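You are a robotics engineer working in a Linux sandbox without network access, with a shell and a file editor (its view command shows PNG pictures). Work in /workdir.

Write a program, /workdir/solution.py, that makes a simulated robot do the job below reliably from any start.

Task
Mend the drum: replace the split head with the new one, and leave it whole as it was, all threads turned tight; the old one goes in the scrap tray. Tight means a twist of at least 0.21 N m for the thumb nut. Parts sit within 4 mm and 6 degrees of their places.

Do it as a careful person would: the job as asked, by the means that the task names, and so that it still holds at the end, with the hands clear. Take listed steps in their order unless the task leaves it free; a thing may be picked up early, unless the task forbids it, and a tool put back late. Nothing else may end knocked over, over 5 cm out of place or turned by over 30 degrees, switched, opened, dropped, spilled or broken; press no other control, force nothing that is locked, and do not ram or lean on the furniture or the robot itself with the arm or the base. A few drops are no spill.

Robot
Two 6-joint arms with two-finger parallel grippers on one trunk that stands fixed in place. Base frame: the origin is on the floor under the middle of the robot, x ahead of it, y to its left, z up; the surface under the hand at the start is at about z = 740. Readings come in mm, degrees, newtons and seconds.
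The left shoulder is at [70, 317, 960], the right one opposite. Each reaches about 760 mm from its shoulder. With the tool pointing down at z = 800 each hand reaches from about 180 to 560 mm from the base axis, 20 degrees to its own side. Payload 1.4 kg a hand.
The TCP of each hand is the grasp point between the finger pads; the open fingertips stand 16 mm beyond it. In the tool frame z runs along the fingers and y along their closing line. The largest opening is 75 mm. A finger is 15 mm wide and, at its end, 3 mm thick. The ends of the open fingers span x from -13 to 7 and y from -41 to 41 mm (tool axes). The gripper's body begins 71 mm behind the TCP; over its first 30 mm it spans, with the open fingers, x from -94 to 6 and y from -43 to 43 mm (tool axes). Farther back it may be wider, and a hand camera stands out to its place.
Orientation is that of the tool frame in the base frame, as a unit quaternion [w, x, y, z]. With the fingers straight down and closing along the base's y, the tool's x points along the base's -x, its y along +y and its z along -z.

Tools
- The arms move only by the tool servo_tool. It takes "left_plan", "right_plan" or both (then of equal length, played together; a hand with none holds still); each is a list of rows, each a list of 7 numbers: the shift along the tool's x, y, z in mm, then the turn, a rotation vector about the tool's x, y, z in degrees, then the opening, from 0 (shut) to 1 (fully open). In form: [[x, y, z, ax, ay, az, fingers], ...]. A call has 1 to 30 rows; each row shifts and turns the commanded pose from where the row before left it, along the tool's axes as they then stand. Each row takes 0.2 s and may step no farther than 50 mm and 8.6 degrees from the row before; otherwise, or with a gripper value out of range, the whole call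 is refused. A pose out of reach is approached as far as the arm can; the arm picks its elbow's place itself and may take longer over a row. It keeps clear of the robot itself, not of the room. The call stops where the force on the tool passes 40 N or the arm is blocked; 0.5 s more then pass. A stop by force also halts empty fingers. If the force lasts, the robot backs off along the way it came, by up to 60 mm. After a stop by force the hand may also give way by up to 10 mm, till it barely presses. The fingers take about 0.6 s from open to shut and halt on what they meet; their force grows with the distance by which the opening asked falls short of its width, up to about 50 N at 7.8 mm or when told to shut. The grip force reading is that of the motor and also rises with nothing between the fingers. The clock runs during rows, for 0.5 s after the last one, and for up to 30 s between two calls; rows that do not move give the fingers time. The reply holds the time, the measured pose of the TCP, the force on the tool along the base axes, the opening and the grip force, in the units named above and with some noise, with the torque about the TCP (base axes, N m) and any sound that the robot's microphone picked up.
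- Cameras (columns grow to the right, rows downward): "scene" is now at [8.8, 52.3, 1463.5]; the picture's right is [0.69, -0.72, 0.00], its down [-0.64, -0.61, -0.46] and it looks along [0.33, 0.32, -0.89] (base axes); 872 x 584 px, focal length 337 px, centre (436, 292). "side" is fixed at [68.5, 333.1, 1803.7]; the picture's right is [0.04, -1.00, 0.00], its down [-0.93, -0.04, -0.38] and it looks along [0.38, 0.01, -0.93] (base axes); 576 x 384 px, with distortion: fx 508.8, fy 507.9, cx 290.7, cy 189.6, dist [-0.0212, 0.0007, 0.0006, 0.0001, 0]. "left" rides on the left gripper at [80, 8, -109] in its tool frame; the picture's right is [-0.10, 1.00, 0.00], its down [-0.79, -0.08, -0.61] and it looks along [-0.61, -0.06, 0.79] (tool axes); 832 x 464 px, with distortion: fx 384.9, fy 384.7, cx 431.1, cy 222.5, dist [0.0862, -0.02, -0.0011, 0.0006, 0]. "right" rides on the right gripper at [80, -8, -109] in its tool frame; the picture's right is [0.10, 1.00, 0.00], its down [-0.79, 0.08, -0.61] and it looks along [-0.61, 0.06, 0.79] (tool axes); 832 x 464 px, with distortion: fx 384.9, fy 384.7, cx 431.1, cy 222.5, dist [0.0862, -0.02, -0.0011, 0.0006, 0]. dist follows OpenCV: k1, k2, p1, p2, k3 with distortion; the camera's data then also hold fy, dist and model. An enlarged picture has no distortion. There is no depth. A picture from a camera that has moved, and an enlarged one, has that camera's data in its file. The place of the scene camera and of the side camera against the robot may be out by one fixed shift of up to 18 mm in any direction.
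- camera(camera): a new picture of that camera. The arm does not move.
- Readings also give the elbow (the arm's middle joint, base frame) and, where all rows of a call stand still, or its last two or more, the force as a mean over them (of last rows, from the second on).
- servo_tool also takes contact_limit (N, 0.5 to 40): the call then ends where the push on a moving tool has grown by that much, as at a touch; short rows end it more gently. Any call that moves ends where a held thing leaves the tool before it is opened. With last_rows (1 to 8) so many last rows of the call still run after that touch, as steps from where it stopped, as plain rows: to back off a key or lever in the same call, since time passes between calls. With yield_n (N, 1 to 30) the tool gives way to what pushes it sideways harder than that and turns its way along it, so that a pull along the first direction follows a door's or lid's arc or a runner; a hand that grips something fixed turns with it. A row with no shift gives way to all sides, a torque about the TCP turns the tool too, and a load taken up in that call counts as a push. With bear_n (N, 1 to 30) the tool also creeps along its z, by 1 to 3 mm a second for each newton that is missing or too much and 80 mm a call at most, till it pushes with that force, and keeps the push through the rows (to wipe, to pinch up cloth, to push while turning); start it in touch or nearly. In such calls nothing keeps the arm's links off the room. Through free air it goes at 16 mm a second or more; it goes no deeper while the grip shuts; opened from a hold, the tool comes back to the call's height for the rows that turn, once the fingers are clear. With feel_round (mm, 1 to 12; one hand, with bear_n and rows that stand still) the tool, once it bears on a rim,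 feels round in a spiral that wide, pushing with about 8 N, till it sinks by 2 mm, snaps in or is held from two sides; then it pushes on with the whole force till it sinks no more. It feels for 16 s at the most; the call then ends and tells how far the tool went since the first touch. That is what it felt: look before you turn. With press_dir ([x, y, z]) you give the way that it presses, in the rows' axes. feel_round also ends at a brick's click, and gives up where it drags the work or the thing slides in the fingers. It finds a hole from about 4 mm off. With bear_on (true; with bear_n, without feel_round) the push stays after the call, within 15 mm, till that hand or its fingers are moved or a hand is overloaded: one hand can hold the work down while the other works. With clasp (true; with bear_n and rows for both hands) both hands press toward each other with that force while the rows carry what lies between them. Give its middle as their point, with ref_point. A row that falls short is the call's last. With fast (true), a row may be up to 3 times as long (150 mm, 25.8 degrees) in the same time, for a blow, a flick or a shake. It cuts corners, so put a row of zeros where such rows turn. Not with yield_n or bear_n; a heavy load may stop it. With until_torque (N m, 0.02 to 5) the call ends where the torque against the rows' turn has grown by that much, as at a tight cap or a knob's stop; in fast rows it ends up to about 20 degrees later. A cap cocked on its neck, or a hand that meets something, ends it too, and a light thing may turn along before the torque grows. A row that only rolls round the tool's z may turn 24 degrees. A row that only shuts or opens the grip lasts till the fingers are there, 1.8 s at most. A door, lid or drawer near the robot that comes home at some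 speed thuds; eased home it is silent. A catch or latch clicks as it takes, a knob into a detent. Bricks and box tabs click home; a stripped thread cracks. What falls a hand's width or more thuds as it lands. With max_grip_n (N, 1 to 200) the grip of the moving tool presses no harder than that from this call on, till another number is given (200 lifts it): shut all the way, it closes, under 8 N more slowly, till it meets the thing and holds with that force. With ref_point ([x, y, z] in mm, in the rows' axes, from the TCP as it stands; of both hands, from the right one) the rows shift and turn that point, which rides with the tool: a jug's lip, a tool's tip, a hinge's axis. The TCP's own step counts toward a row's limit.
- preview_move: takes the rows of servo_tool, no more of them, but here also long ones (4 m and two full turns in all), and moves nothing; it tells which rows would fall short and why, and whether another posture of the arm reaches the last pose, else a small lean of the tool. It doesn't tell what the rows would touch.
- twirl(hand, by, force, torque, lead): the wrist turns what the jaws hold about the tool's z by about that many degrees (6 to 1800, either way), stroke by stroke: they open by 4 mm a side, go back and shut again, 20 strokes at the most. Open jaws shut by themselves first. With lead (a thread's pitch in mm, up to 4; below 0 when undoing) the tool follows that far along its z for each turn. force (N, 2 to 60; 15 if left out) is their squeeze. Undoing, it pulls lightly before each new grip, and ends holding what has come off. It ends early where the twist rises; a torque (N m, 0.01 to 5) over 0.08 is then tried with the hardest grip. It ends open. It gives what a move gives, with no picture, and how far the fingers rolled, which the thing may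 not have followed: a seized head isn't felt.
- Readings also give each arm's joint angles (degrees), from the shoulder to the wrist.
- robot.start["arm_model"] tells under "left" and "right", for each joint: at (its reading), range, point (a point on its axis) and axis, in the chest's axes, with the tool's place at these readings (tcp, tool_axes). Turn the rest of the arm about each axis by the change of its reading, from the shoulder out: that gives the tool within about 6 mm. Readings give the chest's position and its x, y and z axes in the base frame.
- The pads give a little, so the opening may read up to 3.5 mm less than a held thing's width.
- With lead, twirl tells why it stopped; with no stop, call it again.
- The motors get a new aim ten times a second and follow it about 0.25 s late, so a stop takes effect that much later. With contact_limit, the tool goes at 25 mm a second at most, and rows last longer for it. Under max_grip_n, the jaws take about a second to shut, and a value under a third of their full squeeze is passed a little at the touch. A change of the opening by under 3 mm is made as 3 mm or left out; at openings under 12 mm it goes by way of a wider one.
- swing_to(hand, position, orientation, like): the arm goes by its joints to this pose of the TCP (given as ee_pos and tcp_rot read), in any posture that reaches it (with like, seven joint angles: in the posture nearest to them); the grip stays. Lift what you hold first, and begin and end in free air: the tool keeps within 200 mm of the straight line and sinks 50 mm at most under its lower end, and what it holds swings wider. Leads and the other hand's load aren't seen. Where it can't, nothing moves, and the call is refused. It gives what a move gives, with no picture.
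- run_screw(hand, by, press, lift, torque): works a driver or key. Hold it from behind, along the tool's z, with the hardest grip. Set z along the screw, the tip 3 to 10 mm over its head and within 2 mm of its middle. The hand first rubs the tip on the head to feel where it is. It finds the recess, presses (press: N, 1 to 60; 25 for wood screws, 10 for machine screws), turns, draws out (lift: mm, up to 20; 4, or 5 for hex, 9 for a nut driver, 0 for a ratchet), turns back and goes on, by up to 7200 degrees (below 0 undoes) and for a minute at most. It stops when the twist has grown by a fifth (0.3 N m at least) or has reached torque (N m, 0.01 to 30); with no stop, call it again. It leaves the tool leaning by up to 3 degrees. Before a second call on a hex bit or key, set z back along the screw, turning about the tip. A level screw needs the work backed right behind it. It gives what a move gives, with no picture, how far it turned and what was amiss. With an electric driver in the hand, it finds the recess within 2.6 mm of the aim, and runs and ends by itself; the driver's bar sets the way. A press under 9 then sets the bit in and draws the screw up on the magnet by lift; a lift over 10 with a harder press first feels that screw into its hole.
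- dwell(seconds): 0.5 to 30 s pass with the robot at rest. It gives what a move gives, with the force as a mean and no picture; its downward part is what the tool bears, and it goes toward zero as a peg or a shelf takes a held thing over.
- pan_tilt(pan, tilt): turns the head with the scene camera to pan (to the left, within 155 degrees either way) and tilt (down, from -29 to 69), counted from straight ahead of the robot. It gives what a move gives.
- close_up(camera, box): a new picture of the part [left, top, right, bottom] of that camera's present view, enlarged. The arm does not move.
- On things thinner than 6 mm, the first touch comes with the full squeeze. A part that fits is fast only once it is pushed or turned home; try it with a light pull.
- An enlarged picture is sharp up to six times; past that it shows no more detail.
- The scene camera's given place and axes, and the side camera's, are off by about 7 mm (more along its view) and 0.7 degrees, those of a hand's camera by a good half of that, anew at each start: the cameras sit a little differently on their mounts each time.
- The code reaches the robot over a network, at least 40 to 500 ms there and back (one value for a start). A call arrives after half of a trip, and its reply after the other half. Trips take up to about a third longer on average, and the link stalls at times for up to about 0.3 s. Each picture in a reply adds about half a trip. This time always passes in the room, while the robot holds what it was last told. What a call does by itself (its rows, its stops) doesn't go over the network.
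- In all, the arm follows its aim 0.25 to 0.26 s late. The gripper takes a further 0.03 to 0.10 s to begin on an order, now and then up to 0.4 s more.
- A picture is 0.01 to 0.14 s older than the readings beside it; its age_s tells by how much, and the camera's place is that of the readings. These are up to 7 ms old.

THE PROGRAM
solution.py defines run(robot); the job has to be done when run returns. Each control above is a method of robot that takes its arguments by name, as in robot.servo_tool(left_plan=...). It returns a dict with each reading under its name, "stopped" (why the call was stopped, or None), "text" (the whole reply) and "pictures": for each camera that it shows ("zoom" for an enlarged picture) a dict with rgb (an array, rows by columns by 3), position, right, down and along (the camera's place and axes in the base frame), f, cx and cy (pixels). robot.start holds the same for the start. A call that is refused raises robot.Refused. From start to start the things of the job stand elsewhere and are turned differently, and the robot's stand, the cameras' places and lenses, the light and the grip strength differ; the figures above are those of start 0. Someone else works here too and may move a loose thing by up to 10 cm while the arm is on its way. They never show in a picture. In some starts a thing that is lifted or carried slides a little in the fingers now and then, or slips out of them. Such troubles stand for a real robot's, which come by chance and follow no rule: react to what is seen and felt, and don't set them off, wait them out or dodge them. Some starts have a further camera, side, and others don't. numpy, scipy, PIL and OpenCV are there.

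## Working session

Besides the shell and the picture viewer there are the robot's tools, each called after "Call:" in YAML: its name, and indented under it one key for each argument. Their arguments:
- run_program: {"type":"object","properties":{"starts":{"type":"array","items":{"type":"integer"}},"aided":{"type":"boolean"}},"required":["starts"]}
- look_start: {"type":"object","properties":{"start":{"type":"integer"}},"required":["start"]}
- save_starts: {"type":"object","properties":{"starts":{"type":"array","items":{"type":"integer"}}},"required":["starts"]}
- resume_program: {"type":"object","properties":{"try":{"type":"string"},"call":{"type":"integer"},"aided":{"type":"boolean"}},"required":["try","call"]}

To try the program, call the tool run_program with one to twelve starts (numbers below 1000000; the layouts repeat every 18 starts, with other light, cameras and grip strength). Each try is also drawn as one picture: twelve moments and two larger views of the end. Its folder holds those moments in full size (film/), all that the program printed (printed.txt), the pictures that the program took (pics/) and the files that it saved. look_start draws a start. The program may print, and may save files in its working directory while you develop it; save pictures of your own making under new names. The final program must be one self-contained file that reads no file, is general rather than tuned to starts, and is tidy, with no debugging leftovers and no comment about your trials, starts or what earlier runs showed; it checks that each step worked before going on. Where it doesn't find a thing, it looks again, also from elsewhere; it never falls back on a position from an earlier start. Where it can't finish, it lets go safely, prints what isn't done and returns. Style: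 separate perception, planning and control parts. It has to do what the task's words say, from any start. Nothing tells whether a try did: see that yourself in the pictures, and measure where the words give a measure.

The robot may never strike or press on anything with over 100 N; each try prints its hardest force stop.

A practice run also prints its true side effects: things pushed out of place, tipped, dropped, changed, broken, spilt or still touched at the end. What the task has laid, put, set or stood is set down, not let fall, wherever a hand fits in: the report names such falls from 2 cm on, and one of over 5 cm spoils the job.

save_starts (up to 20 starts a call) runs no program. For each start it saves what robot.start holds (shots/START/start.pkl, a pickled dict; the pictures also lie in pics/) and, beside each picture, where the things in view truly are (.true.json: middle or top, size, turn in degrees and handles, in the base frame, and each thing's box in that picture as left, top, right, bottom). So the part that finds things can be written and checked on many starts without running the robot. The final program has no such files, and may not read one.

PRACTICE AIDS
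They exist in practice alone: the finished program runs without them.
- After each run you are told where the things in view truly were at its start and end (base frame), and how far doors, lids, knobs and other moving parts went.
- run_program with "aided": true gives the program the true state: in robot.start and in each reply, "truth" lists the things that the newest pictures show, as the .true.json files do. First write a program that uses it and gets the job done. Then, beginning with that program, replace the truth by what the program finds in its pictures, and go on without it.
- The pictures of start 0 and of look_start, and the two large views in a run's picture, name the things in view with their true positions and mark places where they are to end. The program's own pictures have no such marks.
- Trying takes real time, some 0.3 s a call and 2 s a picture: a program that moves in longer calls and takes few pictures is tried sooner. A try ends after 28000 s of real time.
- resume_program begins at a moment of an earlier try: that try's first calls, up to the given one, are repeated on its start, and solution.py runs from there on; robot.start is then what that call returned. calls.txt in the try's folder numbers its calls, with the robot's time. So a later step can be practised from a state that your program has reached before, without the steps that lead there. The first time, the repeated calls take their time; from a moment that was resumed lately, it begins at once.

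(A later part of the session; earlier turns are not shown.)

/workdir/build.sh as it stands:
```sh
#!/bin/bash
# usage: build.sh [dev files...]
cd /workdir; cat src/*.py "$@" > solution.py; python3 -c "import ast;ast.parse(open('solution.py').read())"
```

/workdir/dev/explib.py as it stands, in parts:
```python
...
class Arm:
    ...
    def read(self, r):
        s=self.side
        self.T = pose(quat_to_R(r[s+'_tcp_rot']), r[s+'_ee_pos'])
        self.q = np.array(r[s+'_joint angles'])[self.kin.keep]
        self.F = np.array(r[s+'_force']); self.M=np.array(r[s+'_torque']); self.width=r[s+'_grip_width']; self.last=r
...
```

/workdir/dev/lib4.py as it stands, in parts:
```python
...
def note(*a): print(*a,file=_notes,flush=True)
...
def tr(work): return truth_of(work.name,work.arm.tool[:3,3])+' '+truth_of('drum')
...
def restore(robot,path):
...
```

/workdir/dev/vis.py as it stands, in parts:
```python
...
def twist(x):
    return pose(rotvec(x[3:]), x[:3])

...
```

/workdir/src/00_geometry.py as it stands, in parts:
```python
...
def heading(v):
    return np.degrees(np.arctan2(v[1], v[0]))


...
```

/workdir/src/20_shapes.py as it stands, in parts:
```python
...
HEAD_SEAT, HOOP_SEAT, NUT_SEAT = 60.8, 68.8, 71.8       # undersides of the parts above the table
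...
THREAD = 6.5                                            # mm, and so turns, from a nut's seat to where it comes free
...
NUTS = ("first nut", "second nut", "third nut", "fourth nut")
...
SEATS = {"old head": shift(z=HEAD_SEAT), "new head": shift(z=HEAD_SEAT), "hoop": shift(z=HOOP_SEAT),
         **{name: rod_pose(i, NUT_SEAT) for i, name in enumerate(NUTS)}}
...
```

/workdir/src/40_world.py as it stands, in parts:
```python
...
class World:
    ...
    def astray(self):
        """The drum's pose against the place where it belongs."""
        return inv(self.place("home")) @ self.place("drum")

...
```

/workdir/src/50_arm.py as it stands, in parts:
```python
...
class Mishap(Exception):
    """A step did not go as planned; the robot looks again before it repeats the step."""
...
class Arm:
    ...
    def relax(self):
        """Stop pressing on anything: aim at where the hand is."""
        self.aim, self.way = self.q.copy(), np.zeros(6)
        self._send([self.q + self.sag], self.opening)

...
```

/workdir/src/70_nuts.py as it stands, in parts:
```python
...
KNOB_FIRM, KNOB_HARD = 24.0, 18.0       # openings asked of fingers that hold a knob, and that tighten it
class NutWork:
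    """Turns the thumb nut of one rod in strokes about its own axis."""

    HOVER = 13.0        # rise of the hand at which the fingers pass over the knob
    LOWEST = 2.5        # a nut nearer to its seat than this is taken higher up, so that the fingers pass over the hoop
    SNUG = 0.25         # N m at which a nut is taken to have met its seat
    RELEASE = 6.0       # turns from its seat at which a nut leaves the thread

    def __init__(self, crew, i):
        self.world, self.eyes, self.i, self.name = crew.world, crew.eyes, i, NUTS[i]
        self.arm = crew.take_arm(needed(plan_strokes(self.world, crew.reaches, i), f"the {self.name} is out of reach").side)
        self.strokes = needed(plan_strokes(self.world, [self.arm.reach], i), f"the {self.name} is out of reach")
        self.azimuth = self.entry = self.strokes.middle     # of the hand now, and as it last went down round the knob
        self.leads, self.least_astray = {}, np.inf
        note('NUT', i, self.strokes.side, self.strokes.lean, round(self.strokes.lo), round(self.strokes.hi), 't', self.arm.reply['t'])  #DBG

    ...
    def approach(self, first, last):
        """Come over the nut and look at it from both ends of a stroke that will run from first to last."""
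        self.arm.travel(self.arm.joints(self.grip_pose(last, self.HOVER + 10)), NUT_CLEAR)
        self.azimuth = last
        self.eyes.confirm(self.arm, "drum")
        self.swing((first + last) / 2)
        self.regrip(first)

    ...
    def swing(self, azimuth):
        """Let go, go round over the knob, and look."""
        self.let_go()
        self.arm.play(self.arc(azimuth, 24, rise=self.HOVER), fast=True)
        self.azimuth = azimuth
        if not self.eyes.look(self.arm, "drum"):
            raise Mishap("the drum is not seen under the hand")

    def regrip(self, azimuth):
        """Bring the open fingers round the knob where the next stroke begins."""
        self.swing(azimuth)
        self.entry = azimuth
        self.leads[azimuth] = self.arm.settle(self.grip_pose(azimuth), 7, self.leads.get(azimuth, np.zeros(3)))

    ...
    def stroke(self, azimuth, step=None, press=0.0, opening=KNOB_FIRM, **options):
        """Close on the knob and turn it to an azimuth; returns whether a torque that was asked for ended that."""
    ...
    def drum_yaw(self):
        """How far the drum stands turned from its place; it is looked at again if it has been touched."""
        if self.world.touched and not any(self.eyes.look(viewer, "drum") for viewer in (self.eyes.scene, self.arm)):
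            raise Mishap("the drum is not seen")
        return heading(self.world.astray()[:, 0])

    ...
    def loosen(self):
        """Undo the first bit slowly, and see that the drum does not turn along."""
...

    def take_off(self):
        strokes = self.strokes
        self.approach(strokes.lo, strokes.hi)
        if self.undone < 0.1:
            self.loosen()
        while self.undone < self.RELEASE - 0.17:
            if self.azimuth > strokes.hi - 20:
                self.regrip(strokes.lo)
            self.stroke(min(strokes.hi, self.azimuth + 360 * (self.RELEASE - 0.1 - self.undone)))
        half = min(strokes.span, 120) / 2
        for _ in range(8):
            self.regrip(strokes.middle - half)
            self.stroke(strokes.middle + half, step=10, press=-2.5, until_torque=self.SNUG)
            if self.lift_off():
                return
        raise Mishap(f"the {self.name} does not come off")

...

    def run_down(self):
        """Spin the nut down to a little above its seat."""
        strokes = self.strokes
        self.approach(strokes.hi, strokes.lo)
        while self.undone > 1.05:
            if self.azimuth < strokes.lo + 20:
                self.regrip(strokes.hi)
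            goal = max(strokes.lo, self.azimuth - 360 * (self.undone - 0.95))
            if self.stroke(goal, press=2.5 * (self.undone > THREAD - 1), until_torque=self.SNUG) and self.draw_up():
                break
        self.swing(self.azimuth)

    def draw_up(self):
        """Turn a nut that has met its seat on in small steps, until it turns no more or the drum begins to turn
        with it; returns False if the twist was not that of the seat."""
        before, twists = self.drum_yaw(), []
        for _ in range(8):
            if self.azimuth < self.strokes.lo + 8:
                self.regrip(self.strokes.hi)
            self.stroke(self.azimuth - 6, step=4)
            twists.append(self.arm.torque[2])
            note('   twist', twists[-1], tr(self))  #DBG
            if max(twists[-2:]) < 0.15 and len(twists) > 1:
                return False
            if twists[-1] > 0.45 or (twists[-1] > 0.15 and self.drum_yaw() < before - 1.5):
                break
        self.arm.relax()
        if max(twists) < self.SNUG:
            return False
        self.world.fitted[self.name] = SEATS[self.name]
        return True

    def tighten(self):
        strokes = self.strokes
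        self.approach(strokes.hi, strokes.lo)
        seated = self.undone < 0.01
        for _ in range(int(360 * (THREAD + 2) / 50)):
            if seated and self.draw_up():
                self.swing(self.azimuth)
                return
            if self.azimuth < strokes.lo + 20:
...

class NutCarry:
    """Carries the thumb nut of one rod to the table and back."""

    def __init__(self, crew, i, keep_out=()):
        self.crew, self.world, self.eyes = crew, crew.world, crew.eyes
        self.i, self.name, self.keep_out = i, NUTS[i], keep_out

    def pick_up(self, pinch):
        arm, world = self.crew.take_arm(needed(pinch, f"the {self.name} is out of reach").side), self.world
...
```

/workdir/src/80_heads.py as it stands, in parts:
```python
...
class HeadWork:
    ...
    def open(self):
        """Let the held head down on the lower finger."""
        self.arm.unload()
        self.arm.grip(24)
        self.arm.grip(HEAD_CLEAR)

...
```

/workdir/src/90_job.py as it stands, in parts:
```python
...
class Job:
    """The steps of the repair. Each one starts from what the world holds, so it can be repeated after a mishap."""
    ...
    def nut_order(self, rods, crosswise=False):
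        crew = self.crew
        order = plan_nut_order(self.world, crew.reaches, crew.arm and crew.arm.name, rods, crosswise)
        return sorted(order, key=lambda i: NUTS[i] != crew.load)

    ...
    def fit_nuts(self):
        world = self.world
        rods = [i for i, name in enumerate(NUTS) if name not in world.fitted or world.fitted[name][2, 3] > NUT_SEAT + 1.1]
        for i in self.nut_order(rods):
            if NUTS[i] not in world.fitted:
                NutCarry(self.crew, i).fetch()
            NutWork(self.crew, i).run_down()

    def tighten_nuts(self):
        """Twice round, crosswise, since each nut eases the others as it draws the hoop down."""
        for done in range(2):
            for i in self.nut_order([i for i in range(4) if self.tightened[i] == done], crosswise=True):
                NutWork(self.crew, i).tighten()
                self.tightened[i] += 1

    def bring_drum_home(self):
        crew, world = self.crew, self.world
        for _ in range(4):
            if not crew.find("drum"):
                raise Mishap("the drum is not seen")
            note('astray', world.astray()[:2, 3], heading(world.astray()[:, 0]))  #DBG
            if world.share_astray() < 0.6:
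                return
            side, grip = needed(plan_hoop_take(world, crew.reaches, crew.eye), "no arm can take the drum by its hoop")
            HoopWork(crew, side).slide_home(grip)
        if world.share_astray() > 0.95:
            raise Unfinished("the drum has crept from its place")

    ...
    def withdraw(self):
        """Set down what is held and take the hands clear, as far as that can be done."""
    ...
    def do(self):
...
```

```bash
cd /workdir && cat src/50_arm.py && grep -n "def plan_nut_order" -A32 src/45_plans.py && grep -n "class Strokes" -A50 src/45_plans.py
```

```text
# ======================================================================================
# Control: the arms and the head
# ======================================================================================

class Unfinished(Exception):
    """The job cannot go on; the text says why."""


class Mishap(Exception):
    """A step did not go as planned; the robot looks again before it repeats the step."""


def needed(plan, trouble):
    """A plan that must have been found."""
    if plan is None:
        raise Mishap(trouble)
    return plan


class SceneCamera:
    """The camera on the robot's head."""

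    name = "scene"
    NOISE = np.array([0.3, 0.3, 0.6, 0.1, 0.1, 0.08])

    def __init__(self, robot):
        self.robot, self.lens = robot, Picture(robot.start["pictures"]["scene"])
        self.first = self.angles = np.array(robot.start["head pan, tilt"], float)
        self.given = self.lens.pose

    def turn_to(self, pan, tilt):
        self.robot.pan_tilt(pan=float(pan), tilt=float(tilt))
        self.angles = np.array([pan, tilt])
        self.given = turn(z=pan - self.first[0]) @ self.lens.pose @ turn(x=self.first[1] - tilt)

    def face(self, point):
        tilt = min(np.degrees(np.arctan2(self.given[2, 3] - point[2], np.hypot(*point[:2]) - 50)), 68)
        if np.hypot(*((self.angles - (heading(point), tilt)) * (np.cos(np.radians(tilt)), 1))) > 10:
            self.turn_to(heading(point), tilt)

    def picture(self, box=None):
        if box is None:
            pic = head_picture(self.robot.camera(camera=self.name)["pictures"][self.name])
        else:
            pic = head_picture(self.robot.close_up(camera=self.name, box=box)["pictures"]["zoom"])
        self.given = pic.pose
        return pic


class Arm:
    """Moves a hand to true poses: it undoes the estimated errors and leads each joint by its friction."""

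    FRICTION = np.array([0.25, 0.8, 0.7, 0.45, 0.35, 0.4])
    FULL_WIDTH = 75.0
    NOISE = np.array([0.12, 0.12, 0.12, 0.05, 0.05, 0.05])

    def __init__(self, robot, name, world):
        self.robot, self.name, self.estimator = robot, name, world.estimator
        self.kin = Kinematics(robot.start, name)
        self.estimator.add_arm(name, self.kin)
        self.reach = Reach(world, name, self.kin)
        self.q = None
        self._read(robot.start)
        self.command, self.aim, self.way = self.q.copy(), self.q.copy(), np.zeros(6)
        self.friction, self.sag = self.FRICTION.copy(), np.zeros(6)
        self.opening = self.width
        self.lens = Picture(robot.start["pictures"][name])
        self.given_mounts = [inv(self.kin.forward(self.q)) @ self.lens.pose]
        self.mount = self.given_mounts[0]
        self.load = self.load_pose = None               # name of the held part, and its pose in the tool's frame

    def _read(self, reply):
        prefix = self.name + "_"
        R = Rotation.from_quat(np.roll(reply[prefix + "tcp_rot"], -1)).as_matrix()
        q = self.kin.inverse(pose(R, reply[prefix + "ee_pos"]))
        if self.q is not None:
            self.estimator.arm_moved(self.name, q - self.q)
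        self.q, self.width, self.angles = q, reply[prefix + "grip_width"], reply[prefix + "joint angles"]
        self.torque = np.array(reply[prefix + "torque"])
        self.reply, self.force = reply, np.array(reply[prefix + "force"])  #DBG

    @property
    def tool(self):
        return self.estimator.tool(self.name, self.q)

    @property
    def camera(self):
        return self.tool @ self.mount

    def joints(self, T):
        return self.estimator.joints(self.name, T)

    def miss(self, T):
        """Where the hand is, seen from a pose that it was sent to."""
        return (inv(T) @ self.tool)[:3, 3]

    def hold(self, name, T):
        self.load, self.load_pose, self.reach.load = name, T, rim_balls(SHAPES[name], T)

    @property
    def gripping(self):
        """Whether something keeps the fingers wider open than they were told."""
        return self.width > self.opening + 1

    def unload(self):
        self.load, self.load_pose, self.reach.load = None, None, np.zeros((0, 4))

    def picture(self, box=None, masked=True):
        """A picture from the hand's camera; the joint values are brought up to that moment."""
        if box is None:
            pic = Picture(self.robot.camera(camera=self.name)["pictures"][self.name])
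        else:
            pic = Picture(self.robot.close_up(camera=self.name, box=box)["pictures"]["zoom"])
        first = self.given_mounts[0]
        self.given_mounts.append(inv(self.kin.forward(self.q)) @ pic.pose)
        given = first @ twist(np.median([untwist(inv(first) @ T) for T in self.given_mounts[-40:]], axis=0))
        self.q = self.kin.inverse(pic.pose @ inv(given))
        if masked:
            for hull in Fingers(self.width).hulls():
                pic.block(apply(inv(self.mount), hull))
        return pic

    def _send(self, commands, opening, **options):
        """Play commanded joint values as rows; returns whether a torque that was asked for ended them."""
        most = 3.0 if options.get("fast") else 1.0
        rows, ends, at = [], [], self.kin.forward(self.command)
        for goal in self.kin.forward(np.clip(commands, self.kin.lo + 0.5, self.kin.hi - 0.5)):
            step = untwist(inv(at) @ goal)
            count = int(max(np.linalg.norm(step[:3]) / 49, np.linalg.norm(step[3:]) / 8.55) / most) + 1
            for k in range(count, 0, -1):
                step = np.round(untwist(inv(at) @ goal) / k, 8)
                at = at @ twist(step)
                rows.append([*step.tolist(), float(np.clip(opening / self.FULL_WIDTH, 0, 1))])
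                ends.append(at)
        for i in range(0, len(rows), 30):
            try:
                reply = self.robot.servo_tool(**{self.name + "_plan": rows[i:i + 30]}, **options)
            except self.robot.Refused as refusal:
                raise Mishap(f"a move was refused: {refusal}") from refusal
            self._read(reply)
            self.command, self.opening = self.kin.inverse(ends[i:i + 30][-1]), opening
            if reply["stopped"] or "out of reach" in reply["text"]:
                self.command, self.aim, self.way = self.q.copy(), self.q.copy(), np.zeros(6)
                if "torque grew" in (reply["stopped"] or ""):
                    return True
                raise Mishap(reply["stopped"] or f"a pose is beyond the {self.name} arm's reach")
        return False

    def _anchor(self):
        """Command the present pose outright, since the small errors of rows add up in the commanded pose."""
        command = self.q + self.sag
        T = self.kin.forward(command)
        try:
            reply = self.robot.swing_to(hand=self.name, position=T[:3, 3].tolist(), like=self.angles,
                                        orientation=np.roll(Rotation.from_matrix(T[:3, :3]).as_quat(), 1).tolist())
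        except self.robot.Refused:
            note('   anchor refused')  #DBG
            return
        before = self.q  #DBG
        self._read(reply)
        if np.abs(self.q - before).max() > 0.5: note('   anchor moved', self.q - before)  #DBG
        self.command, self.aim, self.way = self.q.copy() if reply["stopped"] else command, self.q.copy(), np.zeros(6)

    def play(self, path, opening=None, free=False, **options):
        """Follow read joint values, each joint led by its friction in the way that it is going; a new opening is
        set first. A move through free air also tells how large that friction is."""
        if self.kin.margin(np.array(path)).min() < min(self.kin.margin(self.aim) - 1, -8):
            raise Mishap(f"a pose is beyond the {self.name} arm's reach")
        opening = self.opening if opening is None else opening
        commands = [self.command] * (2 if opening < self.opening else int(opening > self.opening))
        trailing, run = self.q.copy() if free else self.aim.copy(), np.zeros(6)
        for q in path:
            way = np.where(np.abs(q - trailing) > 0.03, np.sign(q - trailing), self.way)
            run = np.where(way == self.way, run, 0) + 0.7 * np.abs(q - trailing)
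            trailing += 0.7 * (q - trailing)
            self.way, self.aim = way, q
            commands.append(q + self.sag + way * self.friction)
        twisted = self._send(commands, opening, **options)
        if free:
            short = np.clip(self.aim - self.q, -0.6, 0.6) * (run > 0.8)
            self.sag = np.clip(self.sag + 0.1 * short, -0.5, 0.5)
            self.friction = np.clip(self.friction + 0.15 * short * self.way, 0.4 * self.FRICTION, 2 * self.FRICTION)
        return twisted

    def line(self, T, step=25.0, angle=6.0):
        """Read joint values along the straight way to a true pose."""
        start = self.estimator.tool(self.name, self.aim)
        move = untwist(inv(start) @ T)
        count = int(max(np.linalg.norm(move[:3]) / step, np.linalg.norm(move[3:]) / angle)) + 1
        return list(self.joints(np.array([between(start, T, (k + 1) / count) for k in range(count)])))

    def glide(self, T, step=25.0, **options):
        """Go straight to a true pose, by steps of so many mm."""
        path = self.line(T, step)
        self.play(path + path[-1:], **options)

    def settle(self, T, step, lead=(0, 0, 0), **options):
        """Glide to a true pose, and again with a longer lead where the hand falls short; returns the lead to use next."""
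        for _ in range(5):
            self.glide(T @ shift(*lead), step, **options)
            miss, options = self.miss(T), {}
            note('   settle miss', miss, 'lead', np.array(lead))  #DBG
            lead = np.clip(lead - 0.3 * miss, -7, 7)
            if np.linalg.norm(miss) < 4.5 and miss[2] < 3:
                break
        if np.linalg.norm(miss) > 7 or miss[2] > 4.5:
            raise Mishap("the fingers did not get round what they should grip")
        return lead

    def wind(self, T, drop, radius, turns):
        """Go down from a true pose on a narrow helix, so that a hole finds its pin."""
        shares = np.linspace(0, 1, 8 * turns + 1)[1:]
        poses = [shift(*(radius * min(3 * s, 1) * direction(360 * turns * s) - drop * s * UP)) @ T for s in shares]
        self.play(list(self.joints(np.array(poses + [shift(z=-drop) @ T] * 2))))

    def travel(self, goal, opening=None, step=35.0, angle=7.5, rest=2):
        """Go by the joints, on a clear way, to read joint values; each leg starts and ends gently."""
        self._anchor()
        opening = self.opening if opening is None else opening
        stops = self.reach.route(self.aim, goal, max(self.width, opening)) if self.kin.margin(goal) > 0 else None
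        path = [self.aim]
        for stop in needed(stops, f"the {self.name} arm finds no clear way"):
            poses = self.kin.forward(np.linspace(path[-1], stop, 9))
            moves = np.array([untwist(inv(a) @ b) for a, b in zip(poses[:-1], poses[1:])])
            count = int(8 * max(np.linalg.norm(moves[:, :3], axis=1).max() / step,
                                np.linalg.norm(moves[:, 3:], axis=1).max() / angle)) + 2
            path += list(path[-1] + np.outer(gentle_shares(count), stop - path[-1]))
        self.play(path[1:] + [goal] * rest, opening, free=True)
        note('   travel', self.name[0], 'miss', self.aim - self.q, 'fr', self.friction, 'sag', self.sag)  #DBG

    def relax(self):
        """Stop pressing on anything: aim at where the hand is."""
        self.aim, self.way = self.q.copy(), np.zeros(6)
        self._send([self.q + self.sag], self.opening)

    def back_off(self):
        """Raise what is held a little; or open the empty fingers and draw them back."""
        if self.load:
            goals = [shift(z=np.clip(TABLE + 170 - self.tool[2, 3], 10, 40)) @ self.tool]
        else:
            self.grip(min(self.width + 16, self.FULL_WIDTH))
            goals = [self.tool @ shift(z=-30), shift(z=30) @ self.tool] * bool(self.tool[2, 3] < TABLE + 200)
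        for T in goals:
            if self.kin.margin(self.joints(T)) > 0:
                self.glide(T, step=6)
                return

    def hoist(self, rise, step, drift=(0, 0, 0), **options):
        """Raise the hand, and again where the arm sags under its load."""
        goal = shift(*drift) @ shift(z=rise) @ self.tool
        top = goal[2, 3]
        for _ in range(3):
            self.glide(goal, step, **options)
            note('   hoist short', top - self.tool[2, 3])  #DBG
            if top - self.tool[2, 3] < 7:
                return
            goal, options = shift(z=top - self.tool[2, 3]) @ goal, {}
        raise Mishap(f"the {self.load} does not come up")

    def lower(self, T, most=12.0):
        """Go down to a true pose and on past it until the hand is held back; returns whether it was, about there."""
        for beyond in np.arange(6.0, most + 7, 4.0):
            self.glide(shift(z=-beyond) @ T, step=3)
            note('   lower', beyond, 'miss', self.tool[:3, 3] - T[:3, 3], 'F', self.force)  #DBG
            if self.tool[2, 3] - T[2, 3] + beyond > 5:
                return self.tool[2, 3] - T[2, 3] < 14
        return False

    def grip(self, opening):
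        """Set the fingers' opening in mm with the arm at rest."""
        self._send([self.command], opening)
138:def plan_nut_order(world, reaches, side, rods, crosswise=False):
139-    """An order of the rods that changes arms least often, beginning with the arm on the given side."""
140-    sides = {i: getattr(plan_strokes(world, reaches, i), "side", None) for i in rods}
141-
142-    def cost(order):
143-        used = [side, *(sides[i] for i in order)]
144-        crossing = len(order) < 4 or abs(order[0] - order[1]) == 2
145-        return sum(a != b for a, b in zip(used[:-1], used[1:])) + 9 * (crosswise and not crossing)
146-    return min(itertools.permutations(rods), key=cost)
147-
148-
149-def plan_view(reach, mount, target, turned=0.0, distance=250.0, lean=10.0):
150-    """Joint values from which the hand's camera has the target beyond its fingertips; None if there are none.
151-    turned counts from the arm's own line to the target."""
152-    sight, line = rotvec((0, -28, 0)) @ UP, heading(target - reach.kin.base)
153-    options = [(abs(a) / 15 + abs(b - lean) / 10 + abs(d) / 25, tool_turn(line + turned + a, b), distance + d)
154-               for a in (0, -20, 20, -45, 45) for b in (-10, 0, 10, 20, 30, 40, 50, 60) for d in (0, -30, 30, -60, 60, 110)]
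155-    options.sort(key=lambda option: option[0])
156-    q = reach.joints(np.array([shift(*(target - apply(R, mount[:3, 3] + d * sight))) @ R for _, R, d in options]))
157-    good = np.flatnonzero(reach.room(q, 75) > 20)
158-    return q[good[0]] if len(good) else None
159-
160-
161-def free_places(world, radius, height, near, keep_out=()):
162-    """Bare places on the table for a round thing, the handiest first; keep_out holds balls that the arms need."""
163-    places = np.dstack([TopView.GRID, np.full(TopView.CELLS, TABLE)])[::3, ::3].reshape(-1, 3)
164-    edge = TopView.lookup(world.table, world.on_map(places)) - radius
165-    bare = (edge > 12) & (np.abs(apply(inv(world.place("tray")), places)).max(1) > TRAY_HALF)
166-    places, edge = places[bare], edge[bare]
167-    balls = np.column_stack([places + 15 * UP, np.full(len(places), radius)])
168-    gap = np.minimum(world.clearance(balls, ["table"]), body_clearance(balls)) - 35
169-    for x in (x for x in keep_out if x[2] - x[3] < TABLE + height + 40):
170-        beside = np.hypot(*(places - x[:3]).T[:2]) - radius
51:class Strokes:
52-    """How a nut is turned: by which arm, at what lean of the hand, and between which azimuths."""
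53-
54-    def __init__(self, side, lean, lo, hi):
55-        self.side, self.lean, self.lo, self.hi = side, lean, lo, hi
56-        self.middle, self.span = (lo + hi) / 2, hi - lo
57-
58-
59-def plan_strokes(world, reaches, i):
60-    """The longest stroke on the nut of one rod, with a hand as upright as can be and with reach to spare for a drum
61-    that creeps away; None if there is none."""
62-    options = []
63-    for reach, lean in itertools.product(reaches, (0, 8, 16, 24, 30, 36, -10)):
64-        azimuths = heading(world.rod(i) - reach.kin.base) + np.arange(-105, 106, 5.0)
65-        poses = np.array([[nut_grip(world.rod(i, NUT_SEAT + rise), a, lean) for a in azimuths] for rise in (0, 24)])
66-        clear = (reach.room(reach.joints(poses), NUT_CLEAR, [f"rod {i}", f"knob {i}"], margin=5) > 1.5).all(0)
67-        for spare in (0, 12, 24):
68-            clear &= (reach.kin.margin(reach.joints(shift(*(spare * direction(azimuths.mean()))) @ poses)) > 5).all(0)
69-            ends = np.flatnonzero(np.diff(np.r_[0, clear, 0])).reshape(-1, 2)
70-            options += [(5 * (b - a) - 1.5 * abs(lean) + 2.5 * spare, Strokes(reach.side, lean, azimuths[a], azimuths[b - 1]))
71-                        for a, b in ends if b - a > 8]
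72-    return max(options, key=lambda option: option[0])[1] if options else None
73-
74-
75-def pinch_ease(world, reach, name, pinches):
76-    """How freely a hand comes down on a loose nut; less so where the drum hides the nut from its camera."""
77-    poses = np.array([pinch.pose(world.pose(name)) for pinch in pinches])
78-    ease = np.minimum(reach.ease(poses, NUT_WIDE, [name]), reach.ease(shift(z=30) @ poses, NUT_WIDE, [name]))
79-    drum, to_drum = drum_shape(world.fitted), inv(world.place("drum"))
80-    nut = apply(to_drum @ world.pose(name), NUT.rim)
81-    for k in np.flatnonzero(ease > 4):
82-        hidden = drum.hides(nut, apply(to_drum @ shift(z=30) @ poses[k], HAND_CAMERA)).mean()
83-        ease[k] = min(ease[k], max(15 - 20 * hidden, 4))
84-    return ease
85-
86-
87-def plan_slip(world, reach, i, load_pose):
88-    """The azimuth at which a hand best lowers a held nut over its rod; None if it cannot."""
89-    if not -14 < held_lean(load_pose) < 38:
90-        return None
91-    aside = np.arange(-100, 101, 10.0)
92-    azimuths = heading(world.rod(i) - reach.kin.base) + aside
93-    poses = [[carrying(load_pose, world.rod(i, height), a) for a in azimuths] for height in (NUT_SEAT, ROD_TOP + 30)]
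94-    ease = reach.holding().ease(poses, NUT_CLEAR, [f"rod {i}"]).min(0)
95-    return azimuths[np.argmax(np.minimum(ease, 10) - np.abs(aside) / 25)] if ease.max() > 4 else None
96-
97-
98-def plan_fetch(world, reaches, i):
99-    """A pinch on a standing nut with which it can be lowered over its rod; None if there is none.
100-    The arm that will turn the nut is preferred, and a lean at which its camera sees the barrel."""
101-    turner = getattr(plan_strokes(world, reaches, i), "side", None)
```

```bash
cd /workdir && cat dev/lib4.py | head -90; grep -n "torque\|twist" dev/mock.py
```

```text
# ---- development only
import pickle as _pickle, time as _time, traceback as _tb, copyreg as _copyreg
np.set_printoptions(precision=2, suppress=True, linewidth=220)
LOG=[]; _notes=open('notes.txt','w'); SPENT={}
def note(*a): print(*a,file=_notes,flush=True)
def trace(): note('MISHAP #',Logged.count,' < '.join(f'{f.name}' for f in _tb.extract_tb(__import__('sys').exc_info()[2])[:0:-1]),'|',__import__('sys').exc_info()[1])
class Logged:
    count=0; truth=None; time=0
    def __init__(self, robot):
        self._r=robot; self.start=robot.start; self.Refused=robot.Refused; self.t0=_time.time(); Logged.truth=robot.start.get('truth')
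        LOG.append(('start',{}, self._strip(robot.start)))
    def _strip(self,r):
        o={k:v for k,v in r.items() if k!='pictures'}
        o['pictures']={c:{a:b for a,b in p.items() if a!='rgb'} for c,p in r.get('pictures',{}).items()}
        return o
    def __getattr__(self,name):
        f=getattr(self._r,name)
        def g(**kw):
            t=_time.time(); r=f(**kw); Logged.count+=1; s=SPENT.setdefault(name,[0,0]); s[0]+=1; s[1]+=_time.time()-t
            LOG.append((name,kw,self._strip(r))); Logged.time=r.get('t',Logged.time)
            Logged.truth=r.get('truth',Logged.truth)
            extra=[l for l in r['text'].split('\n') if not l.startswith(('left_','right_','t:','chest','head pan','left joints','right joints'))]
            if name not in ('camera','close_up') and (extra or r.get('stopped')): note('   #',Logged.count,name,str(extra or r.get('stopped'))[:150])
            return r
        return g
def draw(pic,shape,T,others=(),img=None,col=None):
    if img is None: img=np.ascontiguousarray(pic.rgb[...,::-1]).copy()
    rows,px,n,s=visible_edges(pic,shape,T,others)
    cols=[(0,0,255),(0,255,0),(255,0,0),(255,0,255),(255,255,0),(0,160,255)]
    for r,p in zip(rows,px):
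        cv2.circle(img,tuple(np.rint(p*16).astype(int)),12,col or (0,0,255),-1,cv2.LINE_AA,4)
    return img
def overlay(tag,pic,shape,T,others=()): cv2.imwrite(f'o{Logged.count:04d}{tag}.jpg',draw(pic,shape,T,others),[1,70])
TRUE={'drum':'small drum shell','hoop':'drum hoop','tray':'scrap tray','old head':'split head',**dict.fromkeys(NUTS,'thumb nut')}
def truth_of(name,near=None):
    t=Logged.truth
    if t is None: return ''
    ts=[x for x in (t['things'] if isinstance(t,dict) else t) if x['name']==TRUE.get(name,name) and 'centre' in x]
    if not ts: return ''
    x=min(ts,key=lambda n:flat_distance(n['centre'],near)) if near is not None else ts[0]
    return 'true %s %d %d'%([int(v) for v in x['centre']],x['yaw'],x['tilt'])
def tr(work): return truth_of(work.name,work.arm.tool[:3,3])+' '+truth_of('drum')
def seen(eyes,viewer,name,pic,shape,fit,others,mm,level,noise):
    W=eyes.world; P=W.place(name); guess=inv(W.estimator.camera(viewer))@W.place(name,level); d=untwist(inv(guess)@fit.T)
    core=name=='drum' and mm in (0,2,3)
    note('  core' if core else ' look '+name,viewer.name[0],mm,'#',Logged.count,'sup %.2f n %d sur %.0f'%(fit.support,fit.count,fit.surprise),'d',d[[0,1,2,5]].round(1),*(() if core else ('est',P[:2,3].round(1),'%.1f'%heading(P[:,0]),truth_of(name,P[:3,3]))))
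    if not core and (mm>1 or fit.support<0.36 or viewer.name=='scene' or name!='drum' or Logged.count%4==0): overlay('' if mm<1 else '_%d'%mm,pic,shape,fit.T,others)
def held(eyes,arm,pic,centred,fit,pivot):
    T=arm.mount@fit.T@shift(*-pivot)@arm.load_pose; c=apply(arm.tool@T,[0,0,SHAPES[arm.load].height/2])
    note(' held',arm.load,'#',Logged.count,'sup %.2f n %d'%(fit.support,fit.count),'moved',untwist(shift(*-pivot)@T@inv(arm.load_pose)@shift(*pivot)).round(1),'tilt %.1f'%tilt_of(arm.tool@T),'w',arm.width,'est',c.round(1),truth_of(arm.load,c))
    overlay('h',pic,centred,fit.T)
def fallen(name,pic,fit,T,camera,others):
    c=middle_of(SHAPES[name],T)
    note(' fallen',name,'#',Logged.count,'sup %.2f n %d sur %.0f'%(fit.support,fit.count,fit.surprise),'est',c.round(1),'tilt %.0f toward %.0f'%(tilt_of(T),heading(T[:,2])),truth_of(name,c))
    overlay('x',pic,SHAPES[name],inv(camera)@T,others)
def sighted(eyes,arm,pic,guess,fit,others):
    W=eyes.world; T=inv(W.place('drum'))@W.estimator.camera(eyes.scene)@fit.T; c=(W.place('drum')@T)[:3,3]-W.place('drum')[:3,3]
    note(' sight',arm.load,'#',Logged.count,'sup %.2f n %d'%(fit.support,fit.count),'moved',untwist(inv(guess)@fit.T).round(1),'rel',c.round(1),'yaw %.1f tilt %.1f'%(heading(T[:,0]),tilt_of(T)),truth_of(arm.load),truth_of('drum'))
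    overlay('s',pic,SHAPES[arm.load],fit.T,others)
def checkpoint(job,name=None):
    name=name or str(10-len(job.steps))
    class P(_pickle.Pickler):
        def persistent_id(self,o):
            if isinstance(o,Logged): return 'robot'
            if isinstance(o,type) and globals().get(o.__name__) is o and o.__module__==Crew.__module__: return 'C:'+o.__name__
        def reducer_override(self,o):
            if isinstance(o,Picture): return (_copyreg._reconstructor,(type(o),object,None),{k:v for k,v in o.__dict__.items() if k not in ('rgb','tone','blocked')})
            if type(o).__module__==Crew.__module__ and not isinstance(o,type): return (_copyreg._reconstructor,(type(o),object,None),{k:({a:b for a,b in v.items() if a!='pictures'} if k=='reply' else v) for k,v in o.__dict__.items()})
            return NotImplemented
    with open(f'ck_{name}.pkl','wb') as f: P(f).dump((Logged.count,job.crew,job.tightened,len(job.steps)))
    note('CHECKPOINT',name,Logged.count,job.steps[0][0],'t',Logged.time,'real %.0f'%(_time.time()-job.crew.robot.t0))
def restore(robot,path):
    class U(_pickle.Unpickler):
        def persistent_load(self,i): return robot if i=='robot' else globals()[i[2:]]
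    Logged.count,crew,tight,left=U(open(path,'rb')).load()
    global Crew
    C=Crew; Crew=lambda r: crew
    try: job=Job(robot)
    finally: Crew=C
    job.tightened=tight if isinstance(tight,list) else [0]*4; left+=isinstance(tight,set); job.steps=job.steps[len(job.steps)-left:]
    return job
def run(robot):
    robot=Logged(robot)
    try: main(robot)
    except BaseException:
        note(_tb.format_exc()); raise
    finally: _pickle.dump(LOG,open('log.pkl','wb')); note('END t',Logged.time,'real %.0f cpu %.0f'%(_time.time()-robot.t0,_time.process_time()),{k:(a,round(b)) for k,(a,b) in SPENT.items()})
def main(robot): Job(robot).do()
18:        for r in rows: T=T@twist(np.array(r[:6]))
20:        s.r=dict(s.r); s.r[side+'_ee_pos']=T[:3,3]; s.r[side+'_tcp_rot']=Rotation.from_matrix(T[:3,:3]).as_quat(scalar_first=True); s.r[side+'_grip_width']=rows[-1][6]*75+(4 if rows[-1][6]<0.33 else 0); s.r['t']=round(s.t); s.r[side+'_torque']=[0,0,0.5]
39:NutWork.stroke=lambda self,*a,**k: (_stroke(self,*a,**k),'until_torque' in k and self.undone<0.5)[1]
```

```bash
cd /workdir && cp -r src old/src_029 && cat > /tmp/sub.py <<'E'
def sub(path,a,b):
    s=open(path).read(); assert s.count(a)==1,(s.count(a),a); open(path,'w').write(s.replace(a,b))
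def cut(path,a,b,new):
    s=open(path).read(); i=s.index(a); j=s.index(b,i); open(path,'w').write(s[:i]+new+s[j:])
E
python3 - <<'E'
exec(open('/tmp/sub.py').read())
p='src/70_nuts.py'
sub(p,'''    SNUG = 0.25         # N m at which a nut is taken to have met its seat
    RELEASE = 6.0       # turns from its seat at which a nut leaves the thread
''','''    RELEASE = 6.0       # turns over its seat at which a nut leaves the thread
    SLACK = 0.38        # turns over its seat at which a nut just clears the hoop

    # Twists in N m as the wrist reads them, which adds about 0.05 of its own friction.
    BEARING, LEAST, SNUG, FULL = 0.17, 0.26, 0.34, 0.46
''')
cut(p,'    def take_off(self):','        half = min(','''    def run_up(self, undone):
        """Spin the nut up until it stands so many turns over its seat."""
        strokes = self.strokes
        while self.undone < undone - 0.07:
            if self.azimuth > strokes.hi - 20:
                self.regrip(strokes.lo)
            self.stroke(min(strokes.hi, self.azimuth + 360 * (undone - self.undone)))

    def take_off(self):
        strokes = self.strokes
        self.approach(strokes.lo, strokes.hi)
        if self.undone < 0.1:
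            self.loosen()
        self.run_up(self.RELEASE - 0.1)
''')
sub(p,'press=-2.5, until_torque=self.SNUG)','press=-2.5, until_torque=self.LEAST)')
cut(p,'    def run_down(self):','class NutCarry','''    def run_down(self):
        """Spin the nut down until it just clears the hoop, which then cannot tip when another nut is drawn up."""
        strokes = self.strokes
        self.approach(strokes.hi, strokes.lo)
        while self.undone > self.SLACK + 0.06:
            if self.azimuth < strokes.lo + 20:
                self.regrip(strokes.hi)
            goal = max(strokes.lo, self.azimuth - 360 * (self.undone - self.SLACK))
            twisted = self.stroke(goal, press=2.5 * (self.undone > THREAD - 1), until_torque=self.LEAST)
            if twisted and min(self.inch(-7), self.inch(-7)) > self.LEAST:
                self.world.fitted[self.name] = SEATS[self.name]
        self.swing(self.azimuth)

    def inch(self, degrees):
        """Turn the nut by a short step with the hardest grip; returns the twist that the step met."""
        if self.azimuth + degrees < self.strokes.lo:
            self.regrip(self.strokes.hi)
        self.stroke(self.azimuth + degrees, step=4, press=0.5, opening=KNOB_HARD)
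        note('   twist', degrees, self.arm.torque[2], tr(self))  #DBG
        return -np.sign(degrees) * self.arm.torque[2]

    def draw_up(self, goal):
        """Turn the nut on until the twist reaches a goal, the drum turns along or the fingers slip; returns that twist."""
        before, twists = self.drum_yaw(), [self.inch(-7)]
        while twists[-1] < goal and sum(twist > self.LEAST for twist in twists[-8:]) < 8:
            if twists[-1] > self.BEARING and self.drum_yaw() < before - 2:
                break
            if len(twists) > 20 * THREAD:
                raise Mishap(f"the {self.name} does not meet its seat")
            twists.append(self.inch(-7 if twists[-1] > 0.7 * self.BEARING else -20))
        self.arm.relax()
        note('DRAWN', self.i, goal, np.round(twists, 2).tolist(), 'drum %.1f' % (heading(self.world.astray()[:, 0]) - before))  #DBG
        self.world.fitted[self.name] = SEATS[self.name]
        return max(twists[-4:])

    def snug(self):
        """Draw the nut up lightly."""
        self.approach(self.strokes.hi, self.strokes.lo)
        self.draw_up(self.SNUG)
        self.swing(self.azimuth)

    def tighten(self):
        """Draw the nut up fully, once a short turn back has shown that it bears on the hoop.
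        One that has only jammed on its thread is undone by a turn first."""
        strokes = self.strokes
        self.approach(strokes.hi, strokes.lo)
        for attempt in range(6):
            self.draw_up(self.SNUG)
            if self.inch(8) < self.BEARING:
                self.run_up(1.0)
            elif self.draw_up(self.FULL) > (self.SNUG if attempt < 3 else self.LEAST):
                self.swing(self.azimuth)
                return
            self.regrip(strokes.hi - strokes.span * (attempt + 1) / 10)
        raise Mishap(f"the {self.name} does not get tight")


''')
p='src/90_job.py'
sub(p,'''        rods = [i for i, name in enumerate(NUTS) if name not in world.fitted or world.fitted[name][2, 3] > NUT_SEAT + 1.1]
''','''        down = NUT_SEAT + NutWork.SLACK + 0.1
        rods = [i for i, name in enumerate(NUTS) if name not in world.fitted or world.fitted[name][2, 3] > down]
''')
cut(p,'        """Twice round, crosswise','    def bring_drum_home','''        """Twice round, crosswise, since each nut eases its neighbours as it draws the hoop down."""
        for done, turn_on in enumerate((NutWork.snug, NutWork.tighten)):
            for i in self.nut_order([i for i in range(4) if self.tightened[i] == done], crosswise=True):
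                turn_on(NutWork(self.crew, i))
                self.tightened[i] += 1

''')
E
cat > dev/x_proof.py <<'E'

def proof(job):
    """development only: the twist at which each nut comes loose, after the job"""
    crew=job.crew; out=[]
    for i in job.nut_order(range(4)):
        w=NutWork(crew,i); w.approach(w.strokes.middle,w.strokes.lo)
        back=[w.inch(5),w.inch(3)]; w.arm.relax(); fw=[w.inch(-5),w.inch(-3)]; w.arm.relax(); w.swing(w.azimuth)
        note('PROOF',i,np.round(back,2),np.round(fw,2))
    job.withdraw()
def main(robot):
    job=Job(robot); job.do()
    if not job.steps: proof(job)
E
cat > dev/x_jam.py <<'E'
def main(robot):
    job=restore(robot,'/workdir/runs/027_start216/ck_7.pkl'); job.do(); proof(job)
E
bash build.sh dev/lib4.py dev/x_proof.py dev/x_jam.py
```

```text
(no output)
```

Call:
resume_program:
  try: "027_start216"
  call: 829
  aided: true

```text
start 216: the program ran to its end; ended at 2188 s after 429 calls; force stops 0; side effects: none; picture: runs/031_start216/film.png
truly, at the start (base frame, mm): new head middle [545.0, 660.0, 779.0], turned -63.0 degrees; drum hoop middle [390.0, 350.0, 821.0], turned -90.0 degrees; thumb nut middle [460.0, 280.0, 831.0], turned -90.0 degrees; thumb nut middle [460.0, 420.0, 831.0], turned -90.0 degrees; thumb nut middle [320.0, 420.0, 831.0], turned -90.0 degrees; thumb nut middle [320.0, 280.0, 831.0], turned -90.0 degrees; split head middle [390.0, 350.0, 809.0], turned -90.0 degrees; scrap tray top [451.0, 56.0, 744.0], turned -92.0 degrees; scrap tray middle [451.0, 56.0, 755.0], turned -92.0 degrees; small drum shell middle [390.0, 350.0, 783.0], turned -90.0 degrees
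truly, at the end (base frame, mm): new head middle [382.0, 342.0, 809.0], turned -14.0 degrees; drum hoop middle [383.0, 342.0, 821.0], turned -91.0 degrees; thumb nut middle [452.0, 271.0, 830.0], turned 28.0 degrees; thumb nut middle [454.0, 411.0, 830.0], turned 150.0 degrees; thumb nut middle [314.0, 412.0, 830.0], turned 71.0 degrees; thumb nut middle [312.0, 272.0, 830.0], turned 109.0 degrees; split head middle [472.0, 82.0, 752.0], turned -110.0 degrees; scrap tray top [451.0, 56.0, 744.0], turned -92.0 degrees; small drum shell middle [383.0, 342.0, 783.0], turned -91.0 degrees
The drum is mended.
```

```bash
cd /workdir && grep "DRAWN\|PROOF\|twist 8\|MISHAP\|CHECKPOINT\|END\|astray" runs/031_start216/notes.txt | cut -c1-260
```

```text
CHECKPOINT 7 829 tighten the thumb nuts t 0 real 0
DRAWN 0 0.34 [0.07, 0.06, 0.06, 0.03, 0.05, 0.06, 0.06, 0.01, 0.05, 0.04, 0.08, 0.08, 0.05, 0.07, 0.15, 0.08, 0.18, 0.27, 0.35] drum -0.3
DRAWN 2 0.34 [0.07, 0.05, 0.15, 0.1, 0.13, 0.11, 0.09, 0.05, 0.12, 0.09, 0.14, 0.08, 0.09, 0.08, 0.17, 0.18, 0.17, 0.16, 0.18, 0.29, 0.19, 0.26, 0.4] drum -0.6
DRAWN 1 0.34 [0.01, 0.01, 0.0, 0.07, 0.01, 0.03, 0.1, 0.09, 0.07, 0.09, 0.06, 0.01, 0.04, 0.11, 0.3, 0.36] drum -0.4
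DRAWN 3 0.34 [0.06, 0.08, 0.04, 0.05, 0.07, 0.06, 0.08, 0.09, 0.02, 0.07, 0.07, 0.05, 0.05, 0.18, 0.21, 0.32, 0.35] drum -0.2
DRAWN 0 0.34 [0.22] drum -6.6
   twist 8 -0.25 true [455, 421, 830] 146 1 true [381, 355, 784] -93 1
DRAWN 0 0.46 [0.24] drum -6.1
DRAWN 0 0.34 [0.46] drum 0.0
   twist 8 -0.61 true [455, 418, 830] 141 0 true [375, 360, 783] -99 0
DRAWN 0 0.46 [0.42, 0.6] drum 0.0
DRAWN 2 0.34 [0.45] drum 0.0
   twist 8 -0.05 true [294, 302, 830] 136 0 true [375, 360, 783] -99 0
DRAWN 2 0.34 [0.08, 0.04, 0.05, 0.06, 0.04, 0.04, 0.04, 0.02, 0.04, 0.04, 0.02, 0.06, 0.04, 0.04, 0.03, 0.04, 0.04, -0.01, 0.13, 0.23, 0.22, 0.27, 0.25] drum -3.1
   twist 8 -0.24 true [293, 289, 830] 113 0 true [370, 351, 783] -96 0
DRAWN 2 0.46 [0.31, 0.35, 0.42] drum -2.1
DRAWN 1 0.34 [0.34] drum 0.0
   twist 8 -0.2 true [311, 431, 830] 76 0 true [368, 351, 783] -100 0
DRAWN 1 0.46 [0.33, 0.34] drum -2.1
DRAWN 1 0.34 [0.38] drum 0.0
   twist 8 -0.27 true [313, 436, 830] 68 0 true [367, 353, 783] -102 0
DRAWN 1 0.46 [0.38, 0.41, 0.47] drum -1.1
DRAWN 3 0.34 [0.28, 0.39] drum -1.7
   twist 8 -0.24 true [414, 273, 830] 21 0 true [368, 361, 783] -108 0
DRAWN 3 0.46 [0.36, 0.31, 0.46] drum -1.9
CHECKPOINT 8 1158 leave the drum in its place t 2045.6 real 1049
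astray [-6.76 24.49] -19.554708100875438
astray [-11.9  -0.4] -0.7703048063553684
CHECKPOINT 9 1172 check the drum t 2069.5 real 1085
PROOF 0 [0.45 0.4 ] [0.47 0.38]
PROOF 1 [0.41 0.33] [0.48 0.31]
PROOF 2 [0.36 0.38] [0.39 0.3 ]
PROOF 3 [0.4  0.37] [0.47 0.31]
END t 2187.7 real 1247 cpu 74 {'swing_to': (16, 17), 'servo_tool': (312, 1074), 'camera': (60, 45), 'close_up': (41, 39)}
```

```bash
cd /workdir && sed -n 1,110p src/00_geometry.py && grep -n "def nut_grip" -A8 src/45_plans.py && grep -n "def rod" -A8 src/40_world.py
```

```text
"""Replaces the split head of a small drum.

The scene camera finds the parts; the hands' cameras measure them again before every grip and, in doing so,
calibrate the arms. The thumb nuts and the hoop come off and are set down on the table, the split head goes in
the scrap tray, and the drum is put together with the new head and tightened crosswise.
"""

import collections
import copy
import itertools

import cv2
import numpy as np
from scipy.spatial.transform import Rotation

# ======================================================================================
# Geometry (mm and degrees; poses are 4 x 4 matrices)
# ======================================================================================

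UP = np.array([0.0, 0.0, 1.0])


def unit(v):
    v = np.asarray(v, float)
    return v / np.linalg.norm(v)


def rotvec(v):
    return cv2.Rodrigues(np.radians(np.asarray(v, float)))[0]


def logrot(R):
    return Rotation.from_matrix(R).as_rotvec(degrees=True)


def ortho(R):
    u, _, vt = np.linalg.svd(R)
    return u @ vt


def pose(R, p):
    T = np.eye(4)
    T[:3, :3], T[:3, 3] = R, p
    return T


def shift(x=0.0, y=0.0, z=0.0):
    return pose(np.eye(3), (x, y, z))


def turn(x=0.0, y=0.0, z=0.0):
    return pose(rotvec((x, y, z)), 0)


def upright(x, y, z, yaw=0.0):
    return pose(rotvec((0, 0, yaw)), (x, y, z))


def inv(T):
    return pose(T[:3, :3].T, -T[:3, :3].T @ T[:3, 3])


def apply(T, P):
    return np.asarray(P, float) @ T[:3, :3].T + T[:3, 3]


def twist(x):
    return pose(rotvec(x[3:6]), x[:3])


def untwist(T):
    return np.r_[T[:3, 3], logrot(T[:3, :3])]


def between(A, B, share):
    return A @ twist(share * untwist(inv(A) @ B))


def gentle_shares(count):
    """Shares of a way for so many rows, of which the first and the last are half as long."""
    speed = np.minimum(np.minimum(np.arange(count), np.arange(count)[::-1]) + 1, 2.0)
    return np.cumsum(speed) / speed.sum()


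def heading(v):
    return np.degrees(np.arctan2(v[1], v[0]))


def direction(yaw):
    return np.array([np.cos(np.radians(yaw)), np.sin(np.radians(yaw)), 0.0])


def wrap(angle, period=360.0):
    return (angle + period / 2) % period - period / 2


def tilt_of(T):
    return np.degrees(np.arccos(np.clip(T[2, 2], -1, 1)))


def levelled(T, z):
    return upright(T[0, 3], T[1, 3], z, heading(T[:, 0]))


def flat_distance(a, b):
    return float(np.hypot(a[0] - b[0], a[1] - b[1]))


def tool_turn(azimuth, lean=0.0, roll=0.0):
    """Fingers down with the camera on the side away from azimuth; lean tips the fingers toward azimuth."""
14:def nut_grip(foot, azimuth, lean):
15-    return shift(*(foot + KNOB_GRIP * UP)) @ tool_turn(azimuth, lean) @ shift(*-PINCH)
16-
17-
18-def held_lean(load_pose):
19-    """The lean of the hand at which a nut that it holds is upright."""
20-    return np.degrees(np.arctan2(-load_pose[0, 2], -load_pose[2, 2]))
21-
22-
65:    def rod(self, i, height=0.0, drum="drum"):
66-        return (self.place(drum) @ rod_pose(i, height))[:3, 3]
67-
68-    def astray(self):
69-        """The drum's pose against the place where it belongs."""
70-        return inv(self.place("home")) @ self.place("drum")
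71-
72-    def share_astray(self):
73-        """How much of its leeway the drum has used up."""
```

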